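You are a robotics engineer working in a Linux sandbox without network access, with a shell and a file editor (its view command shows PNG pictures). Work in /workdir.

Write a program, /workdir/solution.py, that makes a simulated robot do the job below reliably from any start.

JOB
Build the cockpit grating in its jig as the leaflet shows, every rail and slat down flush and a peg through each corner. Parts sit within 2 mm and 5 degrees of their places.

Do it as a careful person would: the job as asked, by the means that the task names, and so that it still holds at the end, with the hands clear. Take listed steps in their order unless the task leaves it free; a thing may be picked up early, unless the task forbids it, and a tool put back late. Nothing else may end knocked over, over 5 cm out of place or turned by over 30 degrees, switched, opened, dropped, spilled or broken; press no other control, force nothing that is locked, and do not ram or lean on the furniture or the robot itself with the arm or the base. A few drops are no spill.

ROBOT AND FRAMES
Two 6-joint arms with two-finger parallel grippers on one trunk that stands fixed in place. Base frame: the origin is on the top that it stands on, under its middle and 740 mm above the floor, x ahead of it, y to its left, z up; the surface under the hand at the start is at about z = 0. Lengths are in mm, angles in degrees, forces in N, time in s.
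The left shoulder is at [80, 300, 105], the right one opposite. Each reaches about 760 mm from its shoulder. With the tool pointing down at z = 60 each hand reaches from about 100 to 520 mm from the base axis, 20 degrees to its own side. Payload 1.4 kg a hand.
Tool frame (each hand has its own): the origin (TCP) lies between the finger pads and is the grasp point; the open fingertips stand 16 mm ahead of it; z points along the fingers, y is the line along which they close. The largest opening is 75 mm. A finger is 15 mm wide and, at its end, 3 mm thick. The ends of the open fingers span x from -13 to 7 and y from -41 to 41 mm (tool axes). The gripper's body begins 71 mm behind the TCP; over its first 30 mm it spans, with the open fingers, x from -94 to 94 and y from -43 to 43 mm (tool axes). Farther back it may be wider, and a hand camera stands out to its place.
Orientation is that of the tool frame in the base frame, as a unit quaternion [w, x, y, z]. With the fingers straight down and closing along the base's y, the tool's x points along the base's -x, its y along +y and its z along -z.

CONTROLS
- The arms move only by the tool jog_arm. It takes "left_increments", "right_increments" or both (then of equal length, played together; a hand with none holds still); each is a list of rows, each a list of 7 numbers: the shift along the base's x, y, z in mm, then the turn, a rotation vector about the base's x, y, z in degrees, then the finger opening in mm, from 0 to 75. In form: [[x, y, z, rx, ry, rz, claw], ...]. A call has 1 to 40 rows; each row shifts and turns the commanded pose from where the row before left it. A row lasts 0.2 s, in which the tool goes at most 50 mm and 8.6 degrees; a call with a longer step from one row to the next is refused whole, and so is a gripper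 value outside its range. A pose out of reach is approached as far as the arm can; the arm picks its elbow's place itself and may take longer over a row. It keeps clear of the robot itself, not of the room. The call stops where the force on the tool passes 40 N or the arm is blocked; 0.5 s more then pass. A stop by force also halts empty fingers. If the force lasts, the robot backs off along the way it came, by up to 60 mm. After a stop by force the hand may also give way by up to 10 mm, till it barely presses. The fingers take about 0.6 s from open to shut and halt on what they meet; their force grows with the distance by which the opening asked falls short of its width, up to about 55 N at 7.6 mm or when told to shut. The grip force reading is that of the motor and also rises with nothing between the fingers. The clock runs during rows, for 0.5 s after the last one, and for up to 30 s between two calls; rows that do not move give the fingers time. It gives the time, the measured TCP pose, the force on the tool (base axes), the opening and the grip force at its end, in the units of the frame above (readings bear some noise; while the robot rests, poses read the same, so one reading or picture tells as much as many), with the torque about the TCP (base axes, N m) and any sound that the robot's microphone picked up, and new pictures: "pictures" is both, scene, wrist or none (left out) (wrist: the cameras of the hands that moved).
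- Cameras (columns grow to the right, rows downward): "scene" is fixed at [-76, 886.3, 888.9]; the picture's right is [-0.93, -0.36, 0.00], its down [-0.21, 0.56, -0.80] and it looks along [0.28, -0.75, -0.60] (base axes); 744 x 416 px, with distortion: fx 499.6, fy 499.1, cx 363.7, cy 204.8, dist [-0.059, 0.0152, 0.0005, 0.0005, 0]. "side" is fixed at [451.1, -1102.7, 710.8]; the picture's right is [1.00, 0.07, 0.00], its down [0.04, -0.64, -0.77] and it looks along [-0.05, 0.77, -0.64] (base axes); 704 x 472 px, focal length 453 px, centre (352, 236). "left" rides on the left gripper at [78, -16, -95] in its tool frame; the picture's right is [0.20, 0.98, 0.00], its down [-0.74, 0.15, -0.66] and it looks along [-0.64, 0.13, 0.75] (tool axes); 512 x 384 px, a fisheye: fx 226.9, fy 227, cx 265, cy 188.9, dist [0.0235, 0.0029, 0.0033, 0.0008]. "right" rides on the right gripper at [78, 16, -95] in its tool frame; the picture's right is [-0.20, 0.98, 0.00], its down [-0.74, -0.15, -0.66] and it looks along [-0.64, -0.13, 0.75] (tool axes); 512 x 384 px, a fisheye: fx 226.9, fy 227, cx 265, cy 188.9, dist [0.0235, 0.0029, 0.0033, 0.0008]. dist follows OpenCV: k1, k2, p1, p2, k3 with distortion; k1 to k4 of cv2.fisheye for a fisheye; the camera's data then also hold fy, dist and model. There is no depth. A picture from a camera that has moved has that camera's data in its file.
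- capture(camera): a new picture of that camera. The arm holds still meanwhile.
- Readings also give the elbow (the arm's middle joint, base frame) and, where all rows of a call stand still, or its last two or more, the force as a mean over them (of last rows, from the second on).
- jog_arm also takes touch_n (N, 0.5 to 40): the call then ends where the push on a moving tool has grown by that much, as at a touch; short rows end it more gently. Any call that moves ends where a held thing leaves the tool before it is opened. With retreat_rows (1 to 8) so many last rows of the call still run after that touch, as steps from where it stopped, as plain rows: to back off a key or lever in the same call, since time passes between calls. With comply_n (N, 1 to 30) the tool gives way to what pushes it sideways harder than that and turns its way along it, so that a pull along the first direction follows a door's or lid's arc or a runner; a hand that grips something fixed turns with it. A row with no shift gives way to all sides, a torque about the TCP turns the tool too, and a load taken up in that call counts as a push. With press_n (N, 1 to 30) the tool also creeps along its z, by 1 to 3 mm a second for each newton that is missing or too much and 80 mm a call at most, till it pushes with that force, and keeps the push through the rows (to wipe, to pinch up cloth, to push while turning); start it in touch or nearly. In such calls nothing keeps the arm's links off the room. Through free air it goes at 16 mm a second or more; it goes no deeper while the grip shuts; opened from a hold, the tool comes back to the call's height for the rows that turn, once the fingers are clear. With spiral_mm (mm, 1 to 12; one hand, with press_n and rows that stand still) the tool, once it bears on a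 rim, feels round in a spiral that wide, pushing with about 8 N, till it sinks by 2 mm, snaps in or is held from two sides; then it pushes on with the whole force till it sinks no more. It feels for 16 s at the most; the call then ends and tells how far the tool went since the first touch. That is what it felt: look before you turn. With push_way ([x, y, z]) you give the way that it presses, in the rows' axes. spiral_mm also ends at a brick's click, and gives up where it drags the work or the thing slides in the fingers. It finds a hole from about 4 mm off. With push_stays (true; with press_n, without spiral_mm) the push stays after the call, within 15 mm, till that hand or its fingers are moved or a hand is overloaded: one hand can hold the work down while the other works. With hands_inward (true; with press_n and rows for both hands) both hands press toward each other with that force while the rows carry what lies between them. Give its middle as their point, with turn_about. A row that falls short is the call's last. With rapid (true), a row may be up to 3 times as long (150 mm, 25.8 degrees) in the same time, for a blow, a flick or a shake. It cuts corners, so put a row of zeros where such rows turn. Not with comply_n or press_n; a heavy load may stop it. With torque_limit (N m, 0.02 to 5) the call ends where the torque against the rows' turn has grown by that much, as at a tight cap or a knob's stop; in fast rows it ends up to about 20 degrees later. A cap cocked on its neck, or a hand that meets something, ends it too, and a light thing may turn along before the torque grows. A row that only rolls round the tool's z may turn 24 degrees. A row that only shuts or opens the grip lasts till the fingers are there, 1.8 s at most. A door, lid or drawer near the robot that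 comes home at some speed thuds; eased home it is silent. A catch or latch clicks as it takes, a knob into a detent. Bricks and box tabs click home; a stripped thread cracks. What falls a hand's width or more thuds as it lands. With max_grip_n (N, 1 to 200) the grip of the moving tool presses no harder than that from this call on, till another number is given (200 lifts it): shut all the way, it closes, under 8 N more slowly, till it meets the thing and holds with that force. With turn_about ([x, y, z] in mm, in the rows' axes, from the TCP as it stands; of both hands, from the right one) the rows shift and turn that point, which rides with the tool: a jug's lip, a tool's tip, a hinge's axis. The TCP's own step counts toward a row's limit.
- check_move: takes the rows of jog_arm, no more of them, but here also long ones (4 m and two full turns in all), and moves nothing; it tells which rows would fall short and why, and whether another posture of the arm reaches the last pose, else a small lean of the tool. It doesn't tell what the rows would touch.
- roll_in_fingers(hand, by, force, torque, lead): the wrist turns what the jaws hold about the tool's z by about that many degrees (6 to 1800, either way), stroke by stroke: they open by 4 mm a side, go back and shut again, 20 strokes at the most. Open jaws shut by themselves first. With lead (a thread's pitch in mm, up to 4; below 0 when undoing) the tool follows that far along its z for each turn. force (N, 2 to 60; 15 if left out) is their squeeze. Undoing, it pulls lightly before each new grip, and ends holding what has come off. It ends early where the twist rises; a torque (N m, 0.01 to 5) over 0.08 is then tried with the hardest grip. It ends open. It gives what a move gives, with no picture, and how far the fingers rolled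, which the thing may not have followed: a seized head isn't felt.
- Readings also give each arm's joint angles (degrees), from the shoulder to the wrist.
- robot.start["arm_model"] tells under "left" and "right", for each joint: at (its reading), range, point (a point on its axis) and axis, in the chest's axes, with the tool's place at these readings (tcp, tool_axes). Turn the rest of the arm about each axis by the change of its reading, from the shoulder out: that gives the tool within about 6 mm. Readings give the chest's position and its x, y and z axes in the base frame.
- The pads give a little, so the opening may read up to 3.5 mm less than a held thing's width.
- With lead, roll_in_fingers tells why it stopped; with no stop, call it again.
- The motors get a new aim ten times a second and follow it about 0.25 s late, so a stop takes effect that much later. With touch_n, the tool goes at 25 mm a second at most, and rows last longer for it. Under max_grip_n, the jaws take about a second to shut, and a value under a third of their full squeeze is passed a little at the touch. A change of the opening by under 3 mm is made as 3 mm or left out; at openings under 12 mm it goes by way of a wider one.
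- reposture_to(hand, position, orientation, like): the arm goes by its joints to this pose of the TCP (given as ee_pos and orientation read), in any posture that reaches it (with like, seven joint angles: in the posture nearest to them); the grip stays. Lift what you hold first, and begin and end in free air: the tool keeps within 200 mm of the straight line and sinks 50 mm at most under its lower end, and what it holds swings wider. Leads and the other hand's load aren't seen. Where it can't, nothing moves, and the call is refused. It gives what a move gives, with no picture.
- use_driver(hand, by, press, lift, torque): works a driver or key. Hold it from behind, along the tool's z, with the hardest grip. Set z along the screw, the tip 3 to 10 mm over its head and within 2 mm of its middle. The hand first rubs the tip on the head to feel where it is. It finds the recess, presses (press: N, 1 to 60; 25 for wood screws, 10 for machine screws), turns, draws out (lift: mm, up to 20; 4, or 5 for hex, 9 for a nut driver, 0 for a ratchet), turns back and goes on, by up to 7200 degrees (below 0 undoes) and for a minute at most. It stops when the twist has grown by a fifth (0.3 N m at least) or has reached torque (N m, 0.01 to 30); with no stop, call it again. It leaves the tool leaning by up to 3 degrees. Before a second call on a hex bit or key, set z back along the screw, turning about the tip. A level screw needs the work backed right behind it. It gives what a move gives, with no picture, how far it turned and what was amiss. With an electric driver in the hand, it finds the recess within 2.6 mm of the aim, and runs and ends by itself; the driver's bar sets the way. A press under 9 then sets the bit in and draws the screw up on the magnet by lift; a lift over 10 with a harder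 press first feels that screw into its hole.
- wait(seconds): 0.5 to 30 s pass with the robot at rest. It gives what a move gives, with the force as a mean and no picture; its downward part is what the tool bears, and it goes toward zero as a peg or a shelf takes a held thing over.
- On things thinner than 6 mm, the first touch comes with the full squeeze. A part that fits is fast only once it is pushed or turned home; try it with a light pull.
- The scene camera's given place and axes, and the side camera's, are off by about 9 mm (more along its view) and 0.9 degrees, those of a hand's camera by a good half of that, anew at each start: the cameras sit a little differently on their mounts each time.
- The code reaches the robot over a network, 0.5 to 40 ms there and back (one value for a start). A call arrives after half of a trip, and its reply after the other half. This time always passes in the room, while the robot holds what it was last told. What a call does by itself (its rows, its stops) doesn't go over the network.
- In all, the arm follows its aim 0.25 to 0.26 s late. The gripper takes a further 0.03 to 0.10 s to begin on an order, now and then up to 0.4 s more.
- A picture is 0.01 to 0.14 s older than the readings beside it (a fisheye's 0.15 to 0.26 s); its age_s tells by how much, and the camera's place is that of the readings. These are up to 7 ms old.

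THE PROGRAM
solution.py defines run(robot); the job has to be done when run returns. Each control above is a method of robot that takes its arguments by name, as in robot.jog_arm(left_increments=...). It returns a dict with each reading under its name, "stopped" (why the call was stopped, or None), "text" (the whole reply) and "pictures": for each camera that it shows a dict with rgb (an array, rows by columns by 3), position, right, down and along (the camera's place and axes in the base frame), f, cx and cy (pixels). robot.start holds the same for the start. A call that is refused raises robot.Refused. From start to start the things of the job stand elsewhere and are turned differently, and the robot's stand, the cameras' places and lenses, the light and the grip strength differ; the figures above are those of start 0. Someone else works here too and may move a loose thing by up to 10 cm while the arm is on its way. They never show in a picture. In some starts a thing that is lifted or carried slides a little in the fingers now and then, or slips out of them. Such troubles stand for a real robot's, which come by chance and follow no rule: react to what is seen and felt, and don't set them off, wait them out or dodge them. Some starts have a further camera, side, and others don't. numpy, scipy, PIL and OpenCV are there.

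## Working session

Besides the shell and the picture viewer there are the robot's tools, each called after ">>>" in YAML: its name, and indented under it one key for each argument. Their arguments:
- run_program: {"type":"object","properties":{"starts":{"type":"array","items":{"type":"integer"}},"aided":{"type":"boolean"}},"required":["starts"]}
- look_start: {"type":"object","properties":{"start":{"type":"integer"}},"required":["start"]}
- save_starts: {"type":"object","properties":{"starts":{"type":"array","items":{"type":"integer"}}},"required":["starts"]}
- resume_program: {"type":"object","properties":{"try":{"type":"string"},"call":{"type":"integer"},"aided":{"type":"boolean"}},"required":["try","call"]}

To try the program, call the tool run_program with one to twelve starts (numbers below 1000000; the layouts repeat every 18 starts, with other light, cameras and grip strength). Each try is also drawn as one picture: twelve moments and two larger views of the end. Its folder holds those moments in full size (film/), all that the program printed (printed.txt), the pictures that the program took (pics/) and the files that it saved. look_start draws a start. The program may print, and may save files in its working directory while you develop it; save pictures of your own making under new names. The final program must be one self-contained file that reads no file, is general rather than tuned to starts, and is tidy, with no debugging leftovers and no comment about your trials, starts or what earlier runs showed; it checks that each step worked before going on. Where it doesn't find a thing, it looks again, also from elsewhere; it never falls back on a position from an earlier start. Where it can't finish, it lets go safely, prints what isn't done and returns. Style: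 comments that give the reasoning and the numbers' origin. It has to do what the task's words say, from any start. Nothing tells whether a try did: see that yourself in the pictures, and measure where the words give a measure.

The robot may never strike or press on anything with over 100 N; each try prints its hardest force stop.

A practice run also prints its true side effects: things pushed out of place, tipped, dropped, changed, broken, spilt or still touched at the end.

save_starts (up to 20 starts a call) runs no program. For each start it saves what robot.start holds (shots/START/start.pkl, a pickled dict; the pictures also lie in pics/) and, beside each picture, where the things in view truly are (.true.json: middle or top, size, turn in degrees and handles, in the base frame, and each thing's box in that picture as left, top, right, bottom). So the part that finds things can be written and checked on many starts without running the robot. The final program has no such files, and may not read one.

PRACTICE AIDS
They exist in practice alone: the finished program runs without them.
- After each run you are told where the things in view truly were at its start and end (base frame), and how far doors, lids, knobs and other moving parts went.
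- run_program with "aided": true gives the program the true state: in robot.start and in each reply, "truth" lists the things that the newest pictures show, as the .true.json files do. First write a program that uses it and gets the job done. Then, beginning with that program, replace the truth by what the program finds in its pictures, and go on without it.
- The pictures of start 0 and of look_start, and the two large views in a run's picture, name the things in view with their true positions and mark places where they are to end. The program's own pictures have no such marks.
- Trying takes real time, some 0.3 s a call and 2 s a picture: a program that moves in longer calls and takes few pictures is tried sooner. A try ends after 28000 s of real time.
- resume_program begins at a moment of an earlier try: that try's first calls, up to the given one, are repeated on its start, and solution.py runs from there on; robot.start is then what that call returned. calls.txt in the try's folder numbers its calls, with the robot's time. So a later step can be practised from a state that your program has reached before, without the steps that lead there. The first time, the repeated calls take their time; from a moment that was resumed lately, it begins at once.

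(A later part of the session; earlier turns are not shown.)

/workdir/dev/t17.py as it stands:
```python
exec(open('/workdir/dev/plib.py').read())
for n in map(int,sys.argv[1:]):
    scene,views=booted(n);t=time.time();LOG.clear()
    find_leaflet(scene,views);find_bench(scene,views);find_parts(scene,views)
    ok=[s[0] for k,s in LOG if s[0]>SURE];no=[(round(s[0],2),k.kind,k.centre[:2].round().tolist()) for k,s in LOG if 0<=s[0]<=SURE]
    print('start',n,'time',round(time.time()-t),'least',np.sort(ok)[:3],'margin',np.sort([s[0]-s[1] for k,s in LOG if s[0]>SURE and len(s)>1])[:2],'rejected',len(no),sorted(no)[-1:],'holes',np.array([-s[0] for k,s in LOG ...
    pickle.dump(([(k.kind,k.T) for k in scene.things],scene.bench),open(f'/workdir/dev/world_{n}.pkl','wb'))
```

```bash
cd /workdir && cat src/60_plan.py src/55_room.py
```

```text
# ---------------------------------------------------------------- choosing grips and ways

def seat(x, y, yaw=0):
    return pose(rot_z(yaw * DEG), (x, y, BOARD_TOP))


# The parts' places in the jig's frame, in the leaflet's order; the rails' pockets face inward.
SEATS = {LONG_RAIL: [seat(0, 90, 180), seat(0, -90)],
         SHORT_RAIL: [seat(-132, 0, -90), seat(132, 0, 90)],
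         PEG: [seat(x, y) for x in (-132, 132) for y in (-90, 90)],
         BEARER: [seat(0, k * PITCH) for k in (-1, 0, 1)],
         SLAT: [seat(k * PITCH, 0, 90) for k in range(-2, 3)]}
# What it costs to pick a part up and set it down once more, in the units of `Room.rate`.
TRIP = 2.2
# A part to fetch; the hand, and the part's turn, grip and width; the places where it may go, the cost of going on
# from each, the numbers of the seats that lead the list; points to keep away from; and its lean when let go.
Trip = collections.namedtuple("Trip", "thing hand turn grip width places values seats shun lean", defaults=[(), np.eye(4)])
Destination = collections.namedtuple("Destination", "place gap seat")
Push = collections.namedtuple("Push", "thing hand tools end")


def about_middle(kind, R):
    middle = Thing(kind, None).middle
    return pose(R, middle - R @ middle)


class Grips:
    """The ways to hold a kind of part, and the part's symmetries.

    A grip is a tool pose in the part's frame, a width, a cost, and a further cost for seating the part with it.
    """
    OUTLINE = finger_outline(np.linspace(FINGER[0, 0], -10, 60))

    def __init__(self, kind):
        self.kind = kind
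        if kind == PEG:
            turns = [rot_x(flip) @ rot_z(yaw * DEG) for flip in (0, np.pi) for yaw in range(0, 360, 15)]
            rows = self.peg_grips()
        else:
            handed = kind in (LONG_RAIL, SHORT_RAIL)
            turns = [np.eye(3)] if handed else [np.eye(3), rot_z(np.pi)]
            rows = [row for k in range(4) for end in range(1 + handed)
                    for row in self.bar_grips(about_middle(kind, rot_x(k * np.pi / 2) @ rot_z(end * np.pi)))]
        self.poses, self.widths, self.costs, pitches = map(np.array, zip(*rows))
        # From a hand that leans far, the camera sees the seat end-on.
        self.seating = 2 * ramp(np.abs(pitches), 30, 38) + 4 * ramp(np.abs(pitches), 44, 51)
        self.turns = np.array([about_middle(kind, R) for R in turns])

    def askew(self, angle):
        """The symmetries, leant either way along the line on which the fingers close; the squeeze rights the part."""
        if not angle:
            return self.turns
        pivot = np.array([0, 0, 28.5 if self.kind == PEG else BAR_HEIGHT / 2])
        return np.concatenate([self.turns @ motion(np.r_[sign * angle, np.zeros(5)], pivot) for sign in (-1, 1)])

    def peg_grips(self):
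        for pitch in (-30, -20, -10, 0, 10, 20, 30, 40, 46, 51, 54, 57):
            # The middle of the pads' ends lies on the axis, so that they hold the 14 mm that stay above the rails.
            R = rot_y(-pitch * DEG) @ DOWN
            yield pose(R, [0, 0, 28.5] - R @ [0, 0, 9]), 2 * PEG_RADIUS, (abs(pitch - 10) / 45) ** 2, pitch
        for pitch in (-44, 58):
            # The hand can pitch by just a right angle, so a lying peg is taken at one end of that range
            # and stood up at the other. The fingertips reach 4.3 mm past its axis.
            R = rot_y(-pitch * DEG) @ DOWN
            x, _, z = (self.OUTLINE @ R.T).T * [[np.sign(pitch)], [1], [1]]
            held = z[x > x.max() - 6]
            yield pose(R, (np.sign(pitch) * (4.3 - x.max()), 0, 24 - held.mean())), 2 * PEG_RADIUS, 4.0, pitch

    def bar_grips(self, face):
        """Grips on the full wood between two notches, from above the face that this turn brings up."""
        shape = SHAPES[self.kind]
        _, width, height = np.abs(face[:3, :3] @ (shape.hi - shape.lo))
        top = (BAR_HEIGHT + height) / 2
        for pitch in (-20, -10, 0, 10, 20, 30, 38, 44):
            R = rot_y(-pitch * DEG) @ DOWN
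            x, _, z = (self.OUTLINE @ R.T).T
            for depth, weakness in ((17, 0), (12, 0.3), (9, 0.8), (6.5, 2.5)):
                sunk = x[z < z.min() + depth]
                for along in np.array([-1.5, -0.5, 0.5, 1.5]) * PITCH:
                    T = pose(R, (along - (sunk.min() + sunk.max()) / 2, 0, top - depth - z.min()))
                    yield face @ T, width, weakness + 0.9 * (abs(along) > PITCH) + (abs(pitch - 5) / 45) ** 2, pitch


GRIPS = {kind: Grips(kind) for kind in SEATS}


class Planner:
    """Finds the cheapest way for a part to a seat, by way of free spots on the bench if need be.

    One arm seldom reaches both a part and the jig with the same grip: bearers lie on the other arm's
    side, rails may face the wrong way and far parts can only be taken by their near end.
    """

    def __init__(self, scene):
        self.scene, self.rng = scene, np.random.default_rng(0)
        # Where a hand's fingertips were when something went wrong, and how the hand was turned.
        self.failures = []

    def rate(self, room, hand, tools, widths):
        costs, gaps = room.rate(hand, tools, widths)
        for failed, T in self.failures:
            costs += 1.5 * (failed == hand) * (np.abs((tools - T)[:, :3] * [80, 80, 80, 1]).max((1, 2)) < 25)
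        return costs, gaps

    def table(self, room, grips, places, turns):
        """The cost at each place of each hand's grips, with the part taken in each of these turns."""
        parts = []
        for some in np.array_split(places, 1 + len(places) * len(turns) * len(grips.poses) // 12000):
            tools = some[:, None, None] @ turns[:, None] @ grips.poses
            widths = np.broadcast_to(grips.widths, tools.shape[:3]).ravel()
            parts.append([self.rate(room, hand, tools.reshape(-1, 4, 4), widths)[0].reshape(tools.shape[:3]) for hand in HANDS])
        return np.concatenate(parts, 1).swapaxes(0, 1) + grips.costs / 2

    def open_seats(self, kind):
        taken = [thing.seat for thing in self.scene.of_kind(kind)]
        return [k for k in range(len(SEATS[kind])) if k not in taken]

    def seat_places(self, kind):
        """A peg is let go a little above its seat."""
        return self.scene.jig.T @ np.array(SEATS[kind])[self.open_seats(kind)] @ shift(z=4 * (kind == PEG))

    def spots(self, room, kind, count):
        """Free places on the bench, and what it costs to crowd other things there."""
        low, high = self.scene.bench.min(0), self.scene.bench.max(0)
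        xy = self.rng.uniform(low + 40, high - 40, (12 * count, 2))
        reach = np.min([np.linalg.norm(xy - base[:2], axis=1) for base in ARM_BASE.values()], axis=0)
        xy = xy[(reach > 170) & (reach < 560)]
        places = pose(rot_z(self.rng.uniform(0, 2 * np.pi, len(xy))), np.c_[xy, np.zeros(len(xy))])
        costs = self.crowding(room, kind, places)
        best = np.argsort(costs, kind="stable")[:min(count, np.isfinite(costs).sum())]
        return places[best], costs[best]

    @staticmethod
    def crowding(room, kind, places):
        half = SHAPES[kind].hi
        free = [room.clear(apply(places, np.array(list(itertools.product(
            np.linspace(-1, 1, 15) * (half[0] + spare), np.linspace(-1, 1, 4) * (half[1] + spare), [1.0]))))) > 0 for spare in (4, 20)]
        return np.where(free[0], 0.8 * ~free[1], np.inf)

    def onward(self, room, kind, count, seating):
        """Seats and this many spots; the cost of going on from each; and of each hand's grips to the best of them."""
        grips, places = GRIPS[kind], self.seat_places(kind)
        values = np.zeros(len(places))
        table = self.table(room, grips, places, grips.turns).min(2) + grips.costs / 2 + grips.seating
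        if count:
            spots, crowding = self.spots(room, kind, count)
            at_spots = self.table(room, grips, spots, grips.turns).min(2)
            places, table = np.r_[places, spots], np.r_[table, at_spots]
            values = np.r_[values, np.full(len(spots), np.inf)]
            for _ in range(3):
                values[-len(spots):] = TRIP + crowding + (at_spots + (table + values[:, None, None]).min(0)).min((1, 2))
            values[:-len(spots)] = 0 if seating else np.inf
        return places, values, (table + values[:, None, None]).min(0)

    def origins(self, thing, turns, *moved):
        """The cost of each grip on a part where it lies, once these others are out of the way."""
        return self.table(Room(self.scene, thing, *moved), GRIPS[thing.kind], thing.T[None], turns)[0]

    def trip(self, things, askew=0.0, seating=True):
        """The best first trip for any of these parts of one kind, or None. Without `seating` it ends on a spot."""
        grips, room = GRIPS[things[0].kind], Room(self.scene, *filter(self.scene.on_jig, things))
        turns, seats = grips.askew(askew), self.open_seats(grips.kind)
        origins = np.array([self.origins(thing, turns) for thing in things])
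        for count in (0, 250, 900)[not seating:] if np.isfinite(origins).any() else ():
            places, values, onward = self.onward(room, grips.kind, count, seating)
            total = origins + onward[:, None]
            if total.min() < (np.inf if count else TRIP + 2):
                k, hand, turn, grip = np.unravel_index(total.argmin(), total.shape)
                values[:len(seats)] += grips.seating[grip]
                return Trip(things[k], HANDS[hand], turns[turn], grips.poses[grip], grips.widths[grip], places, values, seats)
        return None

    def righting(self, things, askew=0.0):
        """A trip that lets a toppled bar go with the hand rolled by 65 degrees, so that it tips onto its next face."""
        options = []
        for thing in things:
            if thing.kind != PEG and thing.T[2, 2] < 0.7:
                grips, room = GRIPS[thing.kind], Room(self.scene)
                turns, (spots, crowding) = grips.askew(askew), self.spots(room, thing.kind, 200)
                origins = self.origins(thing, turns)
                for sign in (-1, 1):
                    lean = pose(rot_x(sign * (115 if thing.T[2, 2] < -0.7 else 25) * DEG))
                    places = shift(z=6 - apply(lean, thing.box)[:, 2].min()) @ spots @ lean
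                    total = origins + (self.table(room, grips, places, grips.turns[:1]) + crowding[:, None, None, None]).min(0)
                    hand, turn, grip = np.unravel_index(total.argmin(), total.shape)
                    options.append((total.min(), Trip(thing, HANDS[hand], turns[turn], grips.poses[grip], grips.widths[grip],
                                                      spots, np.zeros(len(spots)), [], lean=lean)))
        cost, trip = min(options, key=lambda option: option[0], default=(np.inf, None))
        return trip if np.isfinite(cost) else None

    def clearing(self, things):
        """A trip that takes away another part which is all that keeps one of these from being gripped."""
        for thing, other in itertools.product(things, self.scene.of_kind(*SEATS)):
            if other not in things and other.seat is None and np.linalg.norm(other.centre - thing.centre) < other.radius + 160:
                if np.isfinite(self.origins(thing, GRIPS[thing.kind].turns, other)).any():
                    trip = self.trip([other], seating=False)
                    if trip:
                        return trip._replace(shun=(thing.centre,))
        return None

    def destination(self, arm, trip, lift):
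        """Where to take the load as it is really held: its pose there, the fingers' gap, and the seat's number or None.

        Fingers that reach too deep may stop it up to `lift` short of the ground.
        """
        room, kind = Room(self.scene), arm.load.thing.kind
        places = trip.places[:, None] @ GRIPS[kind].turns @ trip.lean
        places[..., 2, 3] += trip.places[:, None, 2, 3] - apply(places, arm.load.thing.box)[..., 2].min(-1)
        tools = shift(z=lift) @ places @ inverse(arm.hold)
        costs, gaps = (column.reshape(places.shape[:2])
                       for column in self.rate(room, arm.hand, tools.reshape(-1, 4, 4), arm.load.width))
        spots, extra = trip.places[len(trip.seats):], trip.values.copy()
        extra[len(trip.seats):] += self.crowding(room, kind, spots) + sum(
            5 * (np.linalg.norm(spots[:, :3, 3] - place, axis=1) < 250) for place in trip.shun)
        costs += extra[:, None] + np.nan_to_num(0.15 * np.abs(arm.joints(tools) - arm.q).sum(-1))
        k, turn = np.unravel_index(costs.argmin(), costs.shape)
        best = Destination(places[k, turn], gaps[k, turn], dict(enumerate(trip.seats)).get(k))
        return best if np.isfinite(costs.min()) else None

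    def hook_poses(self, room, hand, tips):
        """Tool poses that put the shut fingertips at these points in turn, as upright as reach allows; or None."""
        x, y, _ = (tips - ARM_BASE[hand]).T
        leant = rot_z(np.arctan2(y, x))[:, None] @ rot_y(-np.arange(20, 64) * DEG)
        calibration, best, most = self.scene.calibrations[hand], None, 3
        for spin in (0, 15, -15, 30, -30, 60, -60, 90, -90):
            R = leant @ rot_z(spin * DEG) @ DOWN
            tools = pose(R, tips[:, None] - R @ TIP)
            reached = calibration.spare(calibration.joints(tools)) > 3 * DEG
            if reached.any(1).all():
                tools = tools[np.arange(len(tips)), reached.argmax(1)]
                head = room.headroom(hand, calibration.joints(tools), tools, 0.0).min()
                if head > most and room.clear(apply(tools, on_both_fingers(FINGER_END, 3.0)), fine=True).min() > 1:
                    best, most = tools, head
        return best

    def push(self, things):
        """The best way to swing one of these bars within reach: the bar, the hand, the fingers' poses in its frame, its end pose.

        A bar pushed at d from its middle turns about the point at d - sqrt(d^2 + l^2), with l half its length.
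        """
        options = []
        for thing in things:
            room, grips, hi = Room(self.scene, thing), GRIPS[thing.kind], thing.shape.hi
            flat = pose(rot_z(heading(thing.T)), thing.T[:3, 3])
            for d, side, angle in itertools.product(np.array([-0.9, -0.7, -0.4, 0.4, 0.7, 0.9]) * hi[0], (-1, 1), (20, 35, 50, 65)):
                pivot = apply(flat, np.array([d - np.sign(d) * np.hypot(d, hi[0]), 0, 0]))
                moves = np.array([motion(np.r_[0, 0, -side * np.sign(d) * a * DEG, 0, 0, 0], pivot) for a in np.linspace(0, angle, 7)])
                if room.clear(apply(moves @ thing.T, thing.shape.skin()) + [0, 0, 2], fine=True).min() > 0:
                    end = moves[-1] @ thing.T
                    reach = min(np.linalg.norm(end[:2, 3] - base[:2]) for base in ARM_BASE.values())
                    cost = min(self.table(room, grips, end[None], grips.turns).min(), 8) + reach / 100 + angle / 60
                    # A leant finger has to come down 16 mm behind the bar to hook it.
                    tips = apply(moves @ flat, np.array([d, side * (hi[1] + 16), 13]))
                    options.append((cost, thing, room, tips, end))
        for _, thing, room, tips, end in sorted(options, key=lambda option: option[0]):
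            for hand in HANDS:
                tools = self.hook_poses(room, hand, tips)
                if tools is not None:
                    return Push(thing, hand, inverse(thing.T) @ tools, end)
        return None

    def viewpoints(self, place, count):
        """Hands and joint angles whose cameras look down on a place from different sides."""
        room, n, found = Room(self.scene), 3000, []
        lean = self.rng.uniform(0, 50 * DEG, n)
        R = rot_z(self.rng.uniform(0, 2 * np.pi, n)) @ rot_y(lean) @ rot_z(self.rng.uniform(0, 2 * np.pi, n)) @ DOWN
        distance = self.rng.uniform(200, 360, n)
        # The fingers cover the picture's lower half, so the place is put 18 degrees above its middle.
        cameras = pose(R @ rot_x(-18 * DEG), place - R[:, :, 2] * distance[:, None])
        for hand, calibration in self.scene.calibrations.items():
            tools = cameras @ inverse(calibration.mount())
            q = calibration.joints(tools)
            at = np.flatnonzero((calibration.spare(q) > 4 * DEG) & (base_gap(hand, room.hand_points(hand, tools, 0.0)) > 10))
            free = np.minimum(room.headroom(hand, q[at], tools[at], 0.0), room.clear(apply(tools[at], FINGER_END), floor=PEG_LENGTH))
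            found += [(hand, q[k], cameras[k, :3, 3], lean[k] + distance[k] / 500) for k in at[free > 30]]
        chosen = []
        while found and len(chosen) < count:
            chosen.append(min(found, key=lambda new: new[3] + sum(
                ramp(np.linalg.norm(new[2] - old[2]), 160, 0) + (new[0] != old[0]) for old in chosen)))
        return [entry[:2] for entry in chosen]
# ---------------------------------------------------------------- keeping clear of things

def finger_outline(heights):
    """Points round a finger at these values of the tool's z, with y = 0 on the pad; the inner ones come first."""
    x0, x1, thickness = (np.interp(heights, FINGER[::-1, 0], column) for column in FINGER[::-1, 1:].T)
    return np.concatenate([np.c_[x, thickness * outer, heights] for outer in (0, 1) for x in (x0, x1)])


def on_both_fingers(points, half_opening):
    points = points + np.multiply.outer(half_opening, [0, 1, 0])[..., None, :]
    return np.concatenate([points, points * [1, -1, 1]], -2)


FINGER_END = finger_outline(np.array([19.5, 16, 12, 6, 0, -7, -14, -22]))
FINGER_ROOT = finger_outline(np.array([-32, -44, -56]))
# The gripper's lower edges, and the camera's housing, a ball of 17 mm.
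HAND_BODY = np.array([(x, y, -60) for x in np.linspace(-105, 5, 5) for y in np.linspace(-50, 50, 5) if x in (-105, 5) or abs(y) == 50]
                     + [(-105, y, -85) for y in (-50, 0, 50)], float)
CAMERA_BALL = np.r_[17 * np.eye(3), -17 * np.eye(3), [[12, 0, 12], [-40, 0, 10]]] + [0, 0, -5]
# Balls of 40 mm along the forearm and the wrist: the link, and the place in it.
ARM_BALLS = ((2, (120, 0, 60)), (2, (180, 0, 60)), (3, (0, 0, 0)), (4, (0, 0, 0)), (5, (0, 0, -50)))
TALL = 1000


def base_gap(hand, points):
    """How far each set of points keeps out of the space round an arm's base that the robot may refuse to enter."""
    x, y, z = np.moveaxis(np.abs(points - ARM_BASE[hand] * [1, 1, 0]), -1, 0)
    return np.minimum(np.hypot(x, y) - 82, np.max([x - 50, y - 138, z - 60], axis=0)).min(-1)


class Room:
    """Height maps of what the hands must keep clear of: a fine one for the fingers' ends, a generous one for the rest."""
    FINE, COARSE = Chart(1.5), Chart(4.0)

    def __init__(self, scene, *without):
        self.calibrations = scene.calibrations
        blocks = []
        for thing in scene.things:
            if thing.kind == JIG:
                blocks += [apply(thing.T, box_corners(lo, hi)) for lo, hi in zip(thing.shape.los, thing.shape.his)]
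            elif thing.kind == LEAFLET:
                # Nothing reaches under the card, and its stand is as long as the card's shadow and half again.
                slopes = [apply(thing.T, box_corners([-6, -214, z], [0, 214, z])) for z in np.linspace(0, 300, 21)]
                back = thing.T[:3, 0] * [1, 1, 0] * 270
                blocks += [np.r_[low, high, slopes[0] + back] for low, high in zip(slopes, slopes[1:])]
            elif thing not in without:
                blocks += self.bar_blocks(thing)
        ring = Dowel.ring(np.arange(16) * np.pi / 8)
        blocks.append(ring * 55 + [0, 0, TALL])                                 # the post between the arms
        for base in ARM_BASE.values():
            blocks += [base * [1, 1, 0] + ring * 62 + [0, 0, TALL], base * [1, 1, 0] + box_corners([-35, -100, 0], [35, 100, 10])]
        # Other benches with things on them adjoin this one, and a wall runs behind it.
        wall = scene.bench[:, 0].max() + 25
        blocks.append(box_corners([wall, Chart.LOW[1], 0], [*Chart.HIGH, TALL]))
        self.fine, self.coarse = (self.draw(chart, blocks, scene.bench, margin)
                                  for chart, margin in ((self.FINE, 1.5), (self.COARSE, 12)))

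    @staticmethod
    def bar_blocks(thing):
        """An upright part as it is, laps and all; any other as its box."""
        if thing.kind in (LONG_RAIL, SHORT_RAIL) and thing.T[2, 2] > 0.9:
            return [apply(thing.T, box_corners(lo, hi)) for lo, hi in zip(thing.shape.los, thing.shape.his)]
        return [apply(thing.T, thing.shape.skin())] if thing.kind == PEG else [thing.corners]

    @staticmethod
    def draw(chart, blocks, bench, margin):
        heights = chart.grow(chart.outline(bench), 16) * np.float32(-50) + 50
        for block in sorted(blocks, key=lambda block: block[:, 2].max()):
            chart.fill(heights, block, block[:, 2].max())
        return chart.grow(heights, margin)

    def clear(self, points, fine=False, floor=0.0):
        """The least height of each set of points over what lies under them."""
        ground = self.fine[self.FINE.index(points)] if fine else self.coarse[self.COARSE.index(points)]
        return (points[..., 2] - np.maximum(ground, floor)).min(-1)

    def hand_points(self, hand, tools, half_opening):
        body = np.r_[HAND_BODY, CAMERA_BALL + self.calibrations[hand].nominal[:3, 3]]
        return np.concatenate([apply(tools, body), apply(tools, on_both_fingers(FINGER_ROOT, half_opening))], -2)

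    def headroom(self, hand, q, tools, half_opening, floor=0.0):
        """The clearance of all of the arm but the fingers' ends."""
        frames = links(hand, q)
        balls = np.stack([apply(frames[link], place) for link, place in ARM_BALLS], -2)
        rims = np.concatenate([balls + step for step in ([30, 0, -40], [-30, 0, -40], [0, 30, -40], [0, -30, -40])], -2)
        # The arm doesn't stand in its own way.
        rims[..., 2] += 2 * TALL * (np.linalg.norm((rims - ARM_BASE[hand])[..., :2], axis=-1) < 80)
        return self.clear(np.concatenate([self.hand_points(hand, tools, half_opening), rims], -2), floor=floor)

    def rate(self, hand, tools, widths):
        """The cost of gripping or letting go at these tool poses, infinite if impossible, and the gap for each finger."""
        calibration = self.calibrations[hand]
        costs, gaps = np.full(len(tools), np.inf), np.zeros(len(tools))
        # Leant by over 70 degrees, the hand would lie on the bench.
        at = np.flatnonzero(tools[:, 2, 2] < -0.35)
        at = at[joint_room(solve_joints(hand, tools[at])) > -8 * DEG]
        q = calibration.joints(tools[at])
        spare = calibration.spare(q)
        at, q, spare = (values[spare > 2 * DEG] for values in (at, q, spare))
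        tools, half = tools[at], np.broadcast_to(widths, len(costs))[at] / 2
        head = self.headroom(hand, q, tools, half + 6)
        cost = np.where(head > 2, 1.5 * ramp(spare, 16 * DEG, 2 * DEG) ** 2 + ramp(head, 16, 2), np.inf)
        cost += 4 * ramp(base_gap(hand, self.hand_points(hand, tools, half + 6)), 5, -15)
        # With the elbow nearly straight the hand ends up to 5 mm off its aim.
        cost += 1.5 * ramp(q[:, 2], -35 * DEG, -60 * DEG) ** 2
        # Room beside a finger and along it, the gap that this allows, and what less room would cost.
        free = self.clear(apply(tools, on_both_fingers(FINGER_END, half)), fine=True) > 1
        outer = FINGER_END[len(FINGER_END) // 2:]
        lengthwise = np.repeat([-1, 1], len(outer) // 2)[:, None] * [1, 0, 0]
        for beside, along, gap, penalty in ((4.5, 0, 3.5, np.inf), (9, 1, 5.5, 1.2), (15, 3, 9.0, 0.4)):
            free &= self.clear(apply(tools, on_both_fingers(outer + along * lengthwise, half + beside)), fine=True) > 1
            cost[~free] += penalty
            gaps[at[free]] = gap
        costs[at] = cost
        return costs, gaps

    def clearance(self, arm, q, half_opening, floor=0.0):
        """The clearance of the whole arm and of its load at these joint angles."""
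        tools = arm.calibration.tool(q)
        points = on_both_fingers(FINGER_END[::2], half_opening)
        if arm.load:
            lo, hi = arm.load.thing.shape.lo, arm.load.thing.shape.hi
            points = np.r_[points, apply(arm.hold, np.linspace(box_corners(lo, hi)[:4], box_corners(lo, hi)[4:], 11).reshape(-1, 3))]
        return np.min([self.headroom(arm.hand, q, tools, half_opening, floor), self.clear(apply(tools, points), floor=floor),
                       base_gap(arm.hand, self.hand_points(arm.hand, tools, half_opening)) + 18], axis=0)

    def route(self, arm, goal, half_opening, rng):
        """Joint angles to pass on the way to a goal: the best of many ways through two points drawn toward a high posture."""
        shares = np.clip(np.sort(rng.uniform(-0.4, 1.4, (250, 2, 6)), axis=1), 0, 1)
        together = rng.random(len(shares)) < 0.6
        shares[together] = shares[together][..., :1]
        vias = arm.q + shares * (goal - arm.q)
        high = np.c_[rng.uniform(-20, 25, len(vias)), rng.uniform(-15, 20, len(vias)), rng.uniform(-30, -5, len(vias))] * DEG
        pull = rng.random((len(vias), 1, 1)) ** 2 * rng.uniform(0.5, 1, (len(vias), 2, 1))
        vias[..., 1:4] += pull * (high[:, None] - vias[..., 1:4])
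        ways = np.concatenate([np.broadcast_to(arm.q, (len(vias), 1, 6)), vias, np.broadcast_to(goal, (len(vias), 1, 6))], 1)
        q = np.concatenate([np.linspace(ways[:, k], ways[:, k + 1], 14, axis=1) for k in range(3)], 1)
        # Someone may have stood a peg anywhere. The ends of the way are given, so no more room than theirs is asked.
        clear = self.clearance(arm, q, half_opening, floor=PEG_LENGTH)
        tips = apply(arm.calibration.tool(q), TIP)
        steps = np.linalg.norm(np.diff(tips, axis=1), axis=2) + 60 * np.abs(np.diff(q, axis=1)).max(2)
        gone = np.pad(np.cumsum(steps, axis=1), ((0, 0), (1, 0)))
        wanted = np.minimum(np.minimum(clear[:, :1] + 0.1 * gone, clear[:, -1:] + 0.1 * (gone[:, -1:] - gone)), 24)
        lack = (wanted - clear).max(1)
        # A load is carried low, so that it wouldn't fall far.
        best = np.argmin(40 * np.maximum(lack, 0) + gone[:, -1] + 3 * bool(arm.load) * tips[..., 2].mean(1))
        if lack[best] > 18:
            raise Mishap("no free way")
        return ways[best, 1:]
```

```bash
cd /workdir && (nohup python dev/t17.py 0 1 2 3 4 5 6 7 8 9 10 12 13 14 15 16 17 > /tmp/t17.txt 2>&1 &) ; cat src/50_arm.py src/65_fitting.py; cat dev/trace.py
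```

```text
# ---------------------------------------------------------------- driving an arm

class Mishap(Exception):
    """A step didn't go as planned; the job goes on from what is then seen."""


class Arm:
    """One arm: what it was told, what it reads and what it holds.

    The joints are springs with dry friction. A joint that moves trails its `aim` by its
    friction, and it gives under weight; that `sag` is learnt on the way.
    """
    PLAY = 0.12 * DEG                                              # a joint's smallest useful step
    STIFFNESS = np.array([80, 80, 80, 10, 10, 10]) * 1e3           # N mm a radian, from pressing on the jig

    def __init__(self, robot, calibration):
        self.robot, self.calibration, self.hand = robot, calibration, calibration.hand
        self.reply = robot.start
        self.q = read_joints(self.reply, self.hand)
        self.aim, self.way, self.sag = self.q.copy(), np.zeros(6), np.zeros(6)
        self.claw, self.load, self.retreat = min(self.opening, 75.0), None, None
        # By how much the last picture showed the hand to be off its calibrated pose; it holds nearby.
        self.drift = np.eye(4)

    @property
    def opening(self):
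        return self.reply[self.hand + "_grip_width"]

    @property
    def tool(self):
        return self.drift @ self.calibration.tool(self.q, self.way)

    @property
    def hold(self):
        """The load's pose in the tool frame."""
        return self.calibration.mount() @ self.load.grasp

    def joints(self, T):
        """The readings at this tool pose, once the backlash is taken up on the way there."""
        T = inverse(self.drift) @ T
        step = self.calibration.joints(T, self.way) - self.q
        return self.calibration.joints(T, np.where(np.abs(step) > self.PLAY, np.sign(step), self.way))

    def friction(self, q):
        """How far each joint trails a slow aim; the shoulder's friction grows with the torque on it."""
        torque = abs(self.calibration.gravity_torque(q)[0] + Calibration.MEAN_TORQUE[0])
        return np.array([0.22, 0.21 + 0.05 * torque, 0.37, 0.25, 0.3, 0.22]) * DEG

    def lift(self, q):
        """What to add to an aim against the weight of the arm and of its load."""
        if not self.load:
            return self.sag
        middle = apply(self.calibration.tool(q) @ self.hold, self.load.thing.middle)
        return self.sag + self.strain(q, middle, (0, 0, self.load.weight))

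    def play(self, aims, claw=None):
        """Run a row for each of these commanded joint angles."""
        if not np.isfinite(aims).all():
            raise Mishap("a pose is out of reach")
        self.claw = self.claw if claw is None else float(claw)
        chain = [self.aim]
        for aim in np.clip(aims, JOINT_MIN - 1.5 * DEG, JOINT_MAX + 1.5 * DEG):
            chain += list(np.linspace(chain[-1], aim, 2 + int(self.length([chain[-1], aim], 46, 8)[0]))[1:])
        for first in range(0, len(chain) - 1, 40):
            chunk = chain[first:first + 41]
            rows = [[*twist[3:].tolist(), *(twist[:3] / DEG).tolist(), self.claw] for twist in self.twists(chunk)]
            self.reply = self.robot.jog_arm(**{self.hand + "_increments": rows})
            self.follow_backlash(np.array(chunk), read_joints(self.reply, self.hand))
            cut_short = self.reply["stopped"] or re.search("out of reach|would meet", self.reply["text"])
            # After a stop the robot goes on from where it is.
            self.aim = self.q.copy() if cut_short else chunk[-1]
            if self.load and self.opening < self.load.width - 5:
                raise Mishap(f"the {self.load.thing.kind} slipped out")
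            if cut_short:
                self.retreat = chain[max(0, first + np.abs(chunk - self.q).max(1).argmin() - 2)]
                raise Mishap("the arm was stopped")

    def back_off(self):
        """After a stop, go back a little along the way that led to it."""
        retreat, self.retreat = self.retreat, None
        if retreat is not None:
            self.follow([retreat], 12)

    def twists(self, points):
        poses = forward(self.hand, np.array(points))
        return np.array([twist_between(a, b, a[:3, 3]) for a, b in zip(poses, poses[1:])])

    def length(self, points, stride, turn):
        """How many rows of so many millimetres and degrees each step between these joint angles takes."""
        return (np.linalg.norm(self.twists(points).reshape(-1, 2, 3), axis=2) / [turn * DEG, stride]).max(1)

    def follow_backlash(self, aims, end):
        """Note the sense in which each joint moved last on its way to `end`."""
        trail, slack = [self.q], 1.8 * self.friction(end)
        for aim in aims[1:-1] - self.lift(end):
            trail.append(np.clip(trail[-1], aim - slack, aim + slack))
        for step in np.diff([*trail, end], axis=0):
            self.way = np.clip(self.way + step / self.PLAY, -1, 1)
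        self.q = end

    def paced(self, points, stride):
        """Joint angles along a polyline, one for each row, eased at both ends."""
        points = np.array([self.q, *points])
        fine = np.concatenate([np.linspace(a, b, 8, endpoint=False) for a, b in zip(points, points[1:])] + [points[-1:]])
        along = np.r_[0, np.cumsum(self.length(fine, stride, min(6.5, stride / 3)) + 1e-9)]
        pace = np.r_[0.4, np.ones(max(0, int(along[-1] - 0.5))), 0.75, 0.35]
        return np.array([np.interp(np.cumsum(pace) / pace.sum() * along[-1], along, joint) for joint in fine.T]).T

    def follow(self, points, stride=38.0, claw=None):
        """Go along a polyline of joint angles through free air, with each aim ahead by the friction."""
        if not np.isfinite(points).all():
            raise Mishap("a pose is out of reach")
        aims, q, sense, lead = [], self.q, np.zeros(6), self.aim - self.q
        for goal in self.paced(points, stride):
            sense = np.where(np.abs(goal - q) > self.PLAY, np.sign(goal - q), sense)
            q = np.where(sense * (goal - q) > 0, goal, q)
            aims.append(q + np.where(sense, self.lift(goal) + self.friction(goal) * sense, lead))
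        # The joints creep on for most of a second, and a picture is a quarter of a second old.
        self.play(aims + aims[-1:] * 2, claw)
        # Most of a miss is stick and slip, which doesn't recur.
        self.sag += 0.3 * np.abs(sense) * np.clip(q - self.q, -DEG, DEG)

    def glide(self, T, stride=12.0, within=np.inf, corrections=3):
        """Go straight to a tool pose, and correct till the fingertips are within so many millimetres of it."""
        start = self.tool
        self.follow([self.joints(blend(start, T, share)) for share in (1 / 3, 2 / 3, 1)], stride)
        for _ in range(corrections):
            if self.miss(T) > within:
                self.follow([self.joints(T)], stride)

    def miss(self, T):
        """How far the fingertips, or the corners of the load, are from where they would be at this tool pose."""
        points = apply(self.hold, self.load.thing.box) if self.load else TIP[None]
        return np.linalg.norm(apply(self.tool, points) - apply(T, points), axis=1).max()

    def strain(self, q, point, force):
        """What to add to an aim so that the hand, staying at q, pushes with this force at this point."""
        frames = links(self.hand, q)
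        point = apply(frames[-1] @ inverse(self.calibration.tool(q)), point)
        return np.array([T[:3, axis] @ np.cross(point - T[:3, 3], force)
                         for T, axis in zip(frames, (2, 1, 1, 1, 0, 2))]) / self.STIFFNESS

    def work(self, steps):
        """Go through steps in touch with something: each a tool pose, a point, the force there, and its rows."""
        aims, last, lead = [self.aim], self.q, self.aim - self.q - self.lift(self.q)
        for T, point, force, rows in steps:
            q = self.joints(T)
            strain = self.strain(q, point, force)
            # The lead over a joint's friction changes sides as far as the joint is to move or push the other way.
            friction = self.friction(q)
            lead = np.clip(lead + 3 * (q - last + strain), -friction, friction)
            aims += list(np.linspace(aims[-1], q + self.lift(q) + lead + strain, rows + 1)[1:])
            last = q
        self.play(aims[1:])

    def relax(self):
        """Stop pushing."""
        self.play(np.linspace(self.aim, self.q + self.lift(self.q), 3)[1:])

    def grip(self, claw):
        self.play([self.aim], claw)

    def raised(self, T, height):
        """This tool pose lifted, and leant outward as little as the arm's reach demands."""
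        tip = apply(T, TIP)
        axis = unit(np.cross(tip - ARM_BASE[self.hand], [0, 0, 1]))
        poses = np.array([shift(z=height) @ motion(np.r_[axis * lean * DEG, 0, 0, 0], tip) @ T for lean in range(40)])
        return poses[np.argmax(np.minimum(self.calibration.spare(self.joints(poses)), DEG))]

    def view(self):
        picture = self.robot.capture(camera=self.hand)["pictures"][self.hand]
        return View(picture, self.calibration, self.q, self.way, self.opening)
# ---------------------------------------------------------------- how a part is worked into its seat
# The joints have under half a millimetre of play and no lead-in, and the arm is good to one or
# two. So a part comes down tilted and a little to one side, till its low edge hangs in the opening;
# is pushed across till that edge meets the wall; and is levelled against the wall.
# A step is the part's x, y, z, roll and pitch from its seat, the force on it, and the rows it takes.

ASIDE, PRESS, SHOVE = 4.0, 4.0, 6.0


def into_corner(ends, sides, roll, pitch):
    """For a bar whose ends meet their walls at the height `ends`, and then its sides at `sides`."""
    return [(ASIDE, ASIDE, ends, roll, -pitch, 0, 0, -PRESS, 3),
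            (0, ASIDE, ends - 2, roll, -pitch, -SHOVE, 0, -PRESS, 4),
            (0, ASIDE, sides + 1, roll, 0, -0.6 * SHOVE, 0, -PRESS, 4),
            (0, 0, sides, roll, 0, 0, -SHOVE, -PRESS, 4),
            (0, 0, sides - 3, 0, 0, 0, -SHOVE, -PRESS, 4),
            (0, 0, 0, 0, 0, 0, -0.4 * SHOVE, -6, 3)]


def wiggle(height, sideways, down):
    """Press, with a sideways force that goes round, to free what hangs on an edge."""
    return [(0, 0, height, 0, 0, sideways * np.cos(a), sideways * np.sin(a), -down, 2) for a in np.arange(5) * np.pi / 2]


STOP_HEIGHT, HALF = STOP_TOP - BOARD_TOP, BAR_HEIGHT / 2
FITTING = {
    LONG_RAIL: into_corner(STOP_HEIGHT, STOP_HEIGHT, 7, 1),
    SHORT_RAIL: into_corner(HALF, STOP_HEIGHT, 0, 1.5),
    # A bearer's body finds its way between the short rails while it hangs free; then its tongues seek the pockets.
    BEARER: [(ASIDE, 6.5, BAR_HEIGHT - 1, 0, -3, 0, 0, 0, 2),
             (0, 6.5, BAR_HEIGHT - 1, 0, -3, -4, 0, 0, 4),
             (0, 6.5, HALF + 4, 0, 0, -3, 0, -1, 5),
             (0, 6, HALF + 1, 11, 0, 0, 0, -6, 5),
             (0, 0, HALF, 11, 0, 0, -8, -6, 6),
             (0, 0, HALF - 3, 0, 0, 0, -8, -6, 5),
             (0, 0, 0, 0, 0, 0, -0.4 * SHOVE, -6, 3)],
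    # A slat finds the bearers' notches first, and then slides along in them till its own notches drop over the bearers.
    SLAT: [(ASIDE, ASIDE, BAR_HEIGHT, 8, 0, 0, 0, -PRESS, 3),
           (ASIDE, 0, BAR_HEIGHT - 1, 8, 0, 0, -SHOVE, -PRESS, 4),
           (ASIDE, 0, BAR_HEIGHT - 4, 0, 0, 0, -SHOVE, -PRESS, 4),
           (ASIDE, 0, HALF + 4.5, 0, -5.5, 0, -0.3 * SHOVE, -2.5, 4),
           (0, 0, HALF + 4, 0, -5.5, -SHOVE, 0, -2.5, 6),
           (0, 0, HALF - 3, 0, 0, -0.6 * SHOVE, 0, -PRESS, 5),
           (0, 0, 0, 0, 0, 0, 0, -6, 3)],
    PEG: [(3.5, 0, BAR_HEIGHT - 0.5, 0, -13, 0, 0, -PRESS, 3),
          (0, 0, BAR_HEIGHT - 1, 0, -13, -4, 0, -PRESS, 4),
          (0, 0, BAR_HEIGHT - 4, 0, 0, -3, 0, -0.7 * PRESS, 5)]}


def peck(angle):
    """Take a peg from the upper rail's hole into the lower one's.

    It sticks on the lap between them if it comes down with any force sideways. So it is lifted off the
    lap, nudges the upper rail to where it can spring back from, and goes down free.
    """
    x, y = 5 * np.cos(angle), 5 * np.sin(angle)
    return [(0, 0, HALF + 4.5, 0, 0, 0, 0, 0, 3), (0, 0, HALF + 4.5, 0, 0, x, y, 0, 3), (0, 0, HALF + 4.5, 0, 0, 0, 0, 0, 3),
            (0, 0, HALF, 0, 0, 0, 0, -2, 3), (0, 0, 0, 0, 0, 0, 0, -PRESS, 3), (0, 0, 0, 0, 0, 0, 0, -PRESS, 1)]


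def as_steps(rows, along=1, across=1):
    """Offsets from the seat, forces and rows, mirrored by these two signs."""
    rows = np.array(rows) * [along, across, 1, across, along, along, across, 1, 1]
    return [(pose(rot_y(row[4] * DEG) @ rot_x(row[3] * DEG), row[:3]), row[5:8], int(row[8])) for row in rows]


def fitting_steps(kind, along, across):
    """The first step is where the part touches down."""
    if kind == PEG:
        # A peg has no length or width, so its second sign stands for a quarter turn of the way in.
        turn = pose(rot_z((1 - across) * np.pi / 4))
        return [(turn @ offset @ inverse(turn), turn[:3, :3] @ force, rows)
                for offset, force, rows in as_steps(FITTING[PEG] + peck(0), along)]
    return as_steps(FITTING[kind] + wiggle(0, 4, 9) + [(0, 0, 0, 0, 0, 0, 0, -5, 2)], along, across)
# ---- development tracer (not part of the solution)
import pickle,time,os,traceback,resource
np.set_printoptions(precision=1,suppress=True,linewidth=220)
def P(*a):
    with open('out.txt','a') as f: print(*a,file=f)
def show(T): return '[%.1f %.1f %.1f|%.1f %.1f %.1f]'%(*T[:3,3],*(rot_vector(T[:3,:3])/DEG))
def nm(t): return ''.join(w[0] for w in t.kind.split())+'(%d,%d)'%tuple(t.centre[:2])
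class Counter:
    def __init__(s,robot,n=0): s.r=robot;s.n=n;s.start=robot.start;s.Refused=robot.Refused;s.truth=robot.start.get('truth');s.t=robot.start.get('time_s',0);s.worst=0
    def __getattr__(s,k):
        f=getattr(s.r,k)
        def g(**kw):
            o=f(**kw);s.n+=1;s.t=o.get('time_s',s.t)
            if o.get('truth'): s.truth=o['truth']
            if o.get('stopped') or re.search('reach|meet|thud|heard|sound|left the',o.get('text','')): P('   !!',s.n,o.get('stopped'),'|',re.findall(r'[^\n]*(?:reach|meet|thud|heard|sound|left the)[^\n]*',o['text'])[:2])
            return o
        return g
def overlay(view,s=1.5):
    m=view.edges;im=cv2.resize(view.rgb[:,:,::-1],None,fx=s,fy=s,interpolation=cv2.INTER_CUBIC)
    if m is not None:
        for (u,v),w,e in zip(m.uv,m.weight,m.telling):
            cv2.circle(im,(int((u+.5)*s*8-4),int((v+.5)*s*8-4)),6,(0,255,0) if w>.3 else (0,0,255) if e else (255,0,0),-1,cv2.LINE_AA,3)
    return im
def freeze(j):
    th=lambda t:(t.kind,t.T,t.seat)
    return dict(n=j.robot.n,P=j.scene.P,cal={h:c.values for h,c in j.scene.calibrations.items()},things=[th(t) for t in j.scene.things],bench=j.scene.bench,
        arms={h:{**{k:v for k,v in vars(a).items() if k not in('robot','calibration','load','reply')},'reply':{k:v for k,v in a.reply.items() if k!='pictures'}} for h,a in j.arms.items()},
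        load=j.active and j.active.load and {**vars(j.active.load),'thing':th(j.active.load.thing)},trip=j.trip and tuple(j.trip)[1:],active=j.active and j.active.hand,
        job={k:v for k,v in vars(j).items() if k not in('robot','scene','arms','planner','trip','active')},failures=j.planner.failures)
def thaw(j,d):
    def th(k,T,seat): t=Thing(k,T);t.seat=seat;return t
    j.robot.n=d['n'];j.scene.P=d['P'];j.scene.bench=d['bench'];j.scene.things=[th(*t) for t in d['things']];vars(j).update(d['job']);j.planner.failures=d['failures']
    for h in HANDS: j.scene.calibrations[h].values=d['cal'][h];vars(j.arms[h]).update(d['arms'][h])
    j.active=d['active'] and j.arms[d['active']]
    if d['load']: l=j.active.load=Load.__new__(Load);vars(l).update(d['load']);l.thing=th(*l.thing)
    j.trip=d['trip'] and Trip(d['load'] and l.thing,*d['trip'])
def wrap(cls,name,before=None,after=None):
    f=getattr(cls,name)
    def g(s,*a,**k):
        if before: before(s,*a,**k)
        o=f(s,*a,**k)
        if after: after(s,o,*a,**k)
        return o
    setattr(cls,name,g)
def at(j): return '#%d t%d'%(j.robot.n,j.robot.t)
def saw(j,v,arm,slack=1,tries=1):
    d=twist_between(np.eye(4),arm.drift,v.eye);e=v.edges
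    low=[nm(t)+'%.2f/%d'%e.agreement(t) for t in e.things if e.agreement(t)[1]>10 and e.agreement(t)[0]<.55] if e else 'NO EDGES'
    P('    look',j.robot.n,'drift %.2f %.1f'%(np.linalg.norm(d[:3])/DEG,np.linalg.norm(d[3:])),('hold '+show(arm.hold@j.trip.grip)+' %.2f/%d'%e.agreement(arm.load.thing)) if arm.load and e else '',low or '')
    if arm.load and getattr(j,'_place',None) is not None and slack==1 and (inverse(j._place)@arm.load.thing.T)[2,3]<45: P('      at',show(inverse(j._place)@arm.load.thing.T))
    if slack>1 and arm.load: P('      END',show(inverse(j._place)@arm.load.thing.T),'F',arm.reply[arm.hand+'_contact_force'])
    cv2.imwrite('o%04d.jpg'%j.robot.n,overlay(v),[cv2.IMWRITE_JPEG_QUALITY,80])
def looking(j,arm,slack=1,tries=1):
    d=freeze(j);d['P']=d['P'].astype(np.float32);d['trip']=d['trip'] and (*d['trip'][:4],None,None,None);d['job']={};d['hand']=arm.hand;d['slack']=slack;d['truth']=j.robot.truth
    pickle.dump(d,open('look_%d.pkl'%(j.robot.n+1),'wb'))
wrap(Job,'look',looking,saw)
_rs=Job.run_steps
def run_steps(arm,place,steps):
    _rs(arm,place,steps);P('    ran',len(steps),show(inverse(place)@arm.tool@arm.hold))
Job.run_steps=staticmethod(run_steps)
def fetching(j,t):
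    j._place=None;G=t.grip;T=t.thing.T@t.turn@G
    P(at(j),'FETCH',nm(t.thing),t.hand,'tip',apply(G,TIP),'tilt %.0f'%(np.arccos(-T[2,2])/DEG),'askew %.0f'%(np.arcsin(T[2,1])/DEG),'spots',len(t.places)-len(t.seats),'q',(j.arms[t.hand].calibration.joints(T)/DEG).round())
wrap(Job,'fetch',fetching)
wrap(Job,'set_down',lambda j,a,p,g:P(at(j),'SETDOWN',show(p),g))
wrap(Job,'put_in',lambda j,a,p,g,n:P(at(j),'PUTIN',a.load.thing.kind,n,'gap',g,'q',(a.joints(p@inverse(a.hold))/DEG).round()))
def working(j,a,p,m): j._place=p;P('  ',at(j),'WORK',m)
wrap(Job,'work_in',working)
def accepted(j,ok,t,n,views):
    if ok and j._was is not None: return
    c=min([k for k in j.robot.truth if k['name']==t.kind],key=lambda k:np.linalg.norm(k['centre']-t.centre),default=None) if j.robot.truth else None
    P('  ',at(j),'ACCEPT' if ok else 'REJECT',nm(t),j._mis,['%.2f/%d'%v.agreement(t) for v in views],('truth',c['centre'],c['tilt'],c['foot_top_z']) if c else '')
def accepting(j,t,n,views): o=j.misfit(t,n);j._mis=np.array([abs(o[:,:2]).max(),o[:,2].max()]);j._was=t.seat;views[1:] and P('      review',nm(t),j._mis,['%.2f/%d'%v.agreement(t) for v in views])
wrap(Job,'accept',accepting,accepted)
wrap(Job,'press',lambda j,t,n:P('  ',at(j),'PRESS',nm(t)))
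wrap(Job,'check_grating',lambda j:P(at(j),'CHECK'))
wrap(Job,'put_back',lambda j,a:P(at(j),'PUTBACK'))
wrap(Load,'learn',lambda l,v,c:traceback.extract_stack()[-3].name=='follow_slide' and P('    SLIDE',show(inverse(l.grasp)@inverse(v.T)@l.thing.T)))
wrap(Job,'swing',lambda j,p:P(at(j),'SWING',nm(p.thing),round(heading(p.thing.T)/DEG),p.hand,'to',show(p.end),'tilt',(np.arccos(-(p.thing.T@p.tools)[:,2,2])/DEG).round()))
wrap(Job,'lose',lambda j,t:P('  ',at(j),'LOST',nm(t)))
wrap(Job,'inspect',lambda j,p:P(at(j),'INSPECT',p),lambda j,o,p:P('    absent',{k:j.scene.absent(k) for k in KIT if j.scene.absent(k)},'last',[nm(t)+show(t.T) for t in j.scene.things[-1:]]))
for _n in('first_survey','survey'): wrap(Job,_n,after=lambda j,o:P(at(j),'SURVEYED absent',{k:j.scene.absent(k) for k in KIT if j.scene.absent(k)},'leads',np.round(j.leads).tolist(),'fingers',list(j.finger_pictures)))
wrap(Job,'recover',lambda j:P('  ',at(j),'MISHAP',traceback.format_exc().strip().split('\n')[-1][-150:]))
def glided(a,o,T,stride=0,within=np.inf,corrections=3):
    if within<2.1: P('    glide miss %.1f'%a.miss(T),end_note(a,T))
def end_note(a,T): return show(inverse(T)@a.tool) if a.miss(T)>2 else ''
wrap(Arm,'glide',after=glided)
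wrap(Arm,'grip',after=lambda a,o,c:c==0 and a.opening>3 and P('    gripped',a.opening))
MOVES=[]
_fo=Arm.follow
def follow(a,points,stride=38.0,claw=None):
    m=dict(n=a.robot.n,hand=a.hand,q0=a.q.copy(),aim0=a.aim.copy(),sag=a.sag.copy(),goal=np.array(points[-1]),stride=stride,load=a.load and a.load.thing.kind)
    _fo(a,points,stride,claw);m.update(q=a.q.copy(),aim=a.aim.copy());MOVES.append(m)
Arm.follow=follow
def stepping(j):
    pickle.dump(MOVES,open('moves.pkl','wb'))
    pickle.dump(freeze(j),open('state_%d.pkl'%j.robot.n,'wb'))
    SEEN[j.robot.n]=SEEN.get(j.robot.n,0)+1
    if STOP(j) or SEEN[j.robot.n]>25 or j.robot.t>TMAX: raise KeyboardInterrupt
STOP=lambda j:False
SEEN={};TMAX=1900
RESUME=None
wrap(Job,'step',stepping)
def run(robot):
    if RESUME: 
        d=pickle.load(open('/workdir/runs/'+RESUME,'rb'));robot.start={**pickle.load(open('/workdir/shots/0/start.pkl','rb'))}
    j=Job(Counter(robot))
    if RESUME: thaw(j,d)
    if 'MOCK' in globals(): MOCK.job=j
    try: MAIN(j)
    except KeyboardInterrupt: print('stopped by tracer')
    except Exception: P(traceback.format_exc());raise
    P(at(j),'END cpu %d mem %d'%(time.process_time(),resource.getrusage(resource.RUSAGE_SELF).ru_maxrss/1024),'open',{k:j.planner.open_seats(k) for k in SEATS if j.planner.open_seats(k)})
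MAIN=lambda j:j.run()
```

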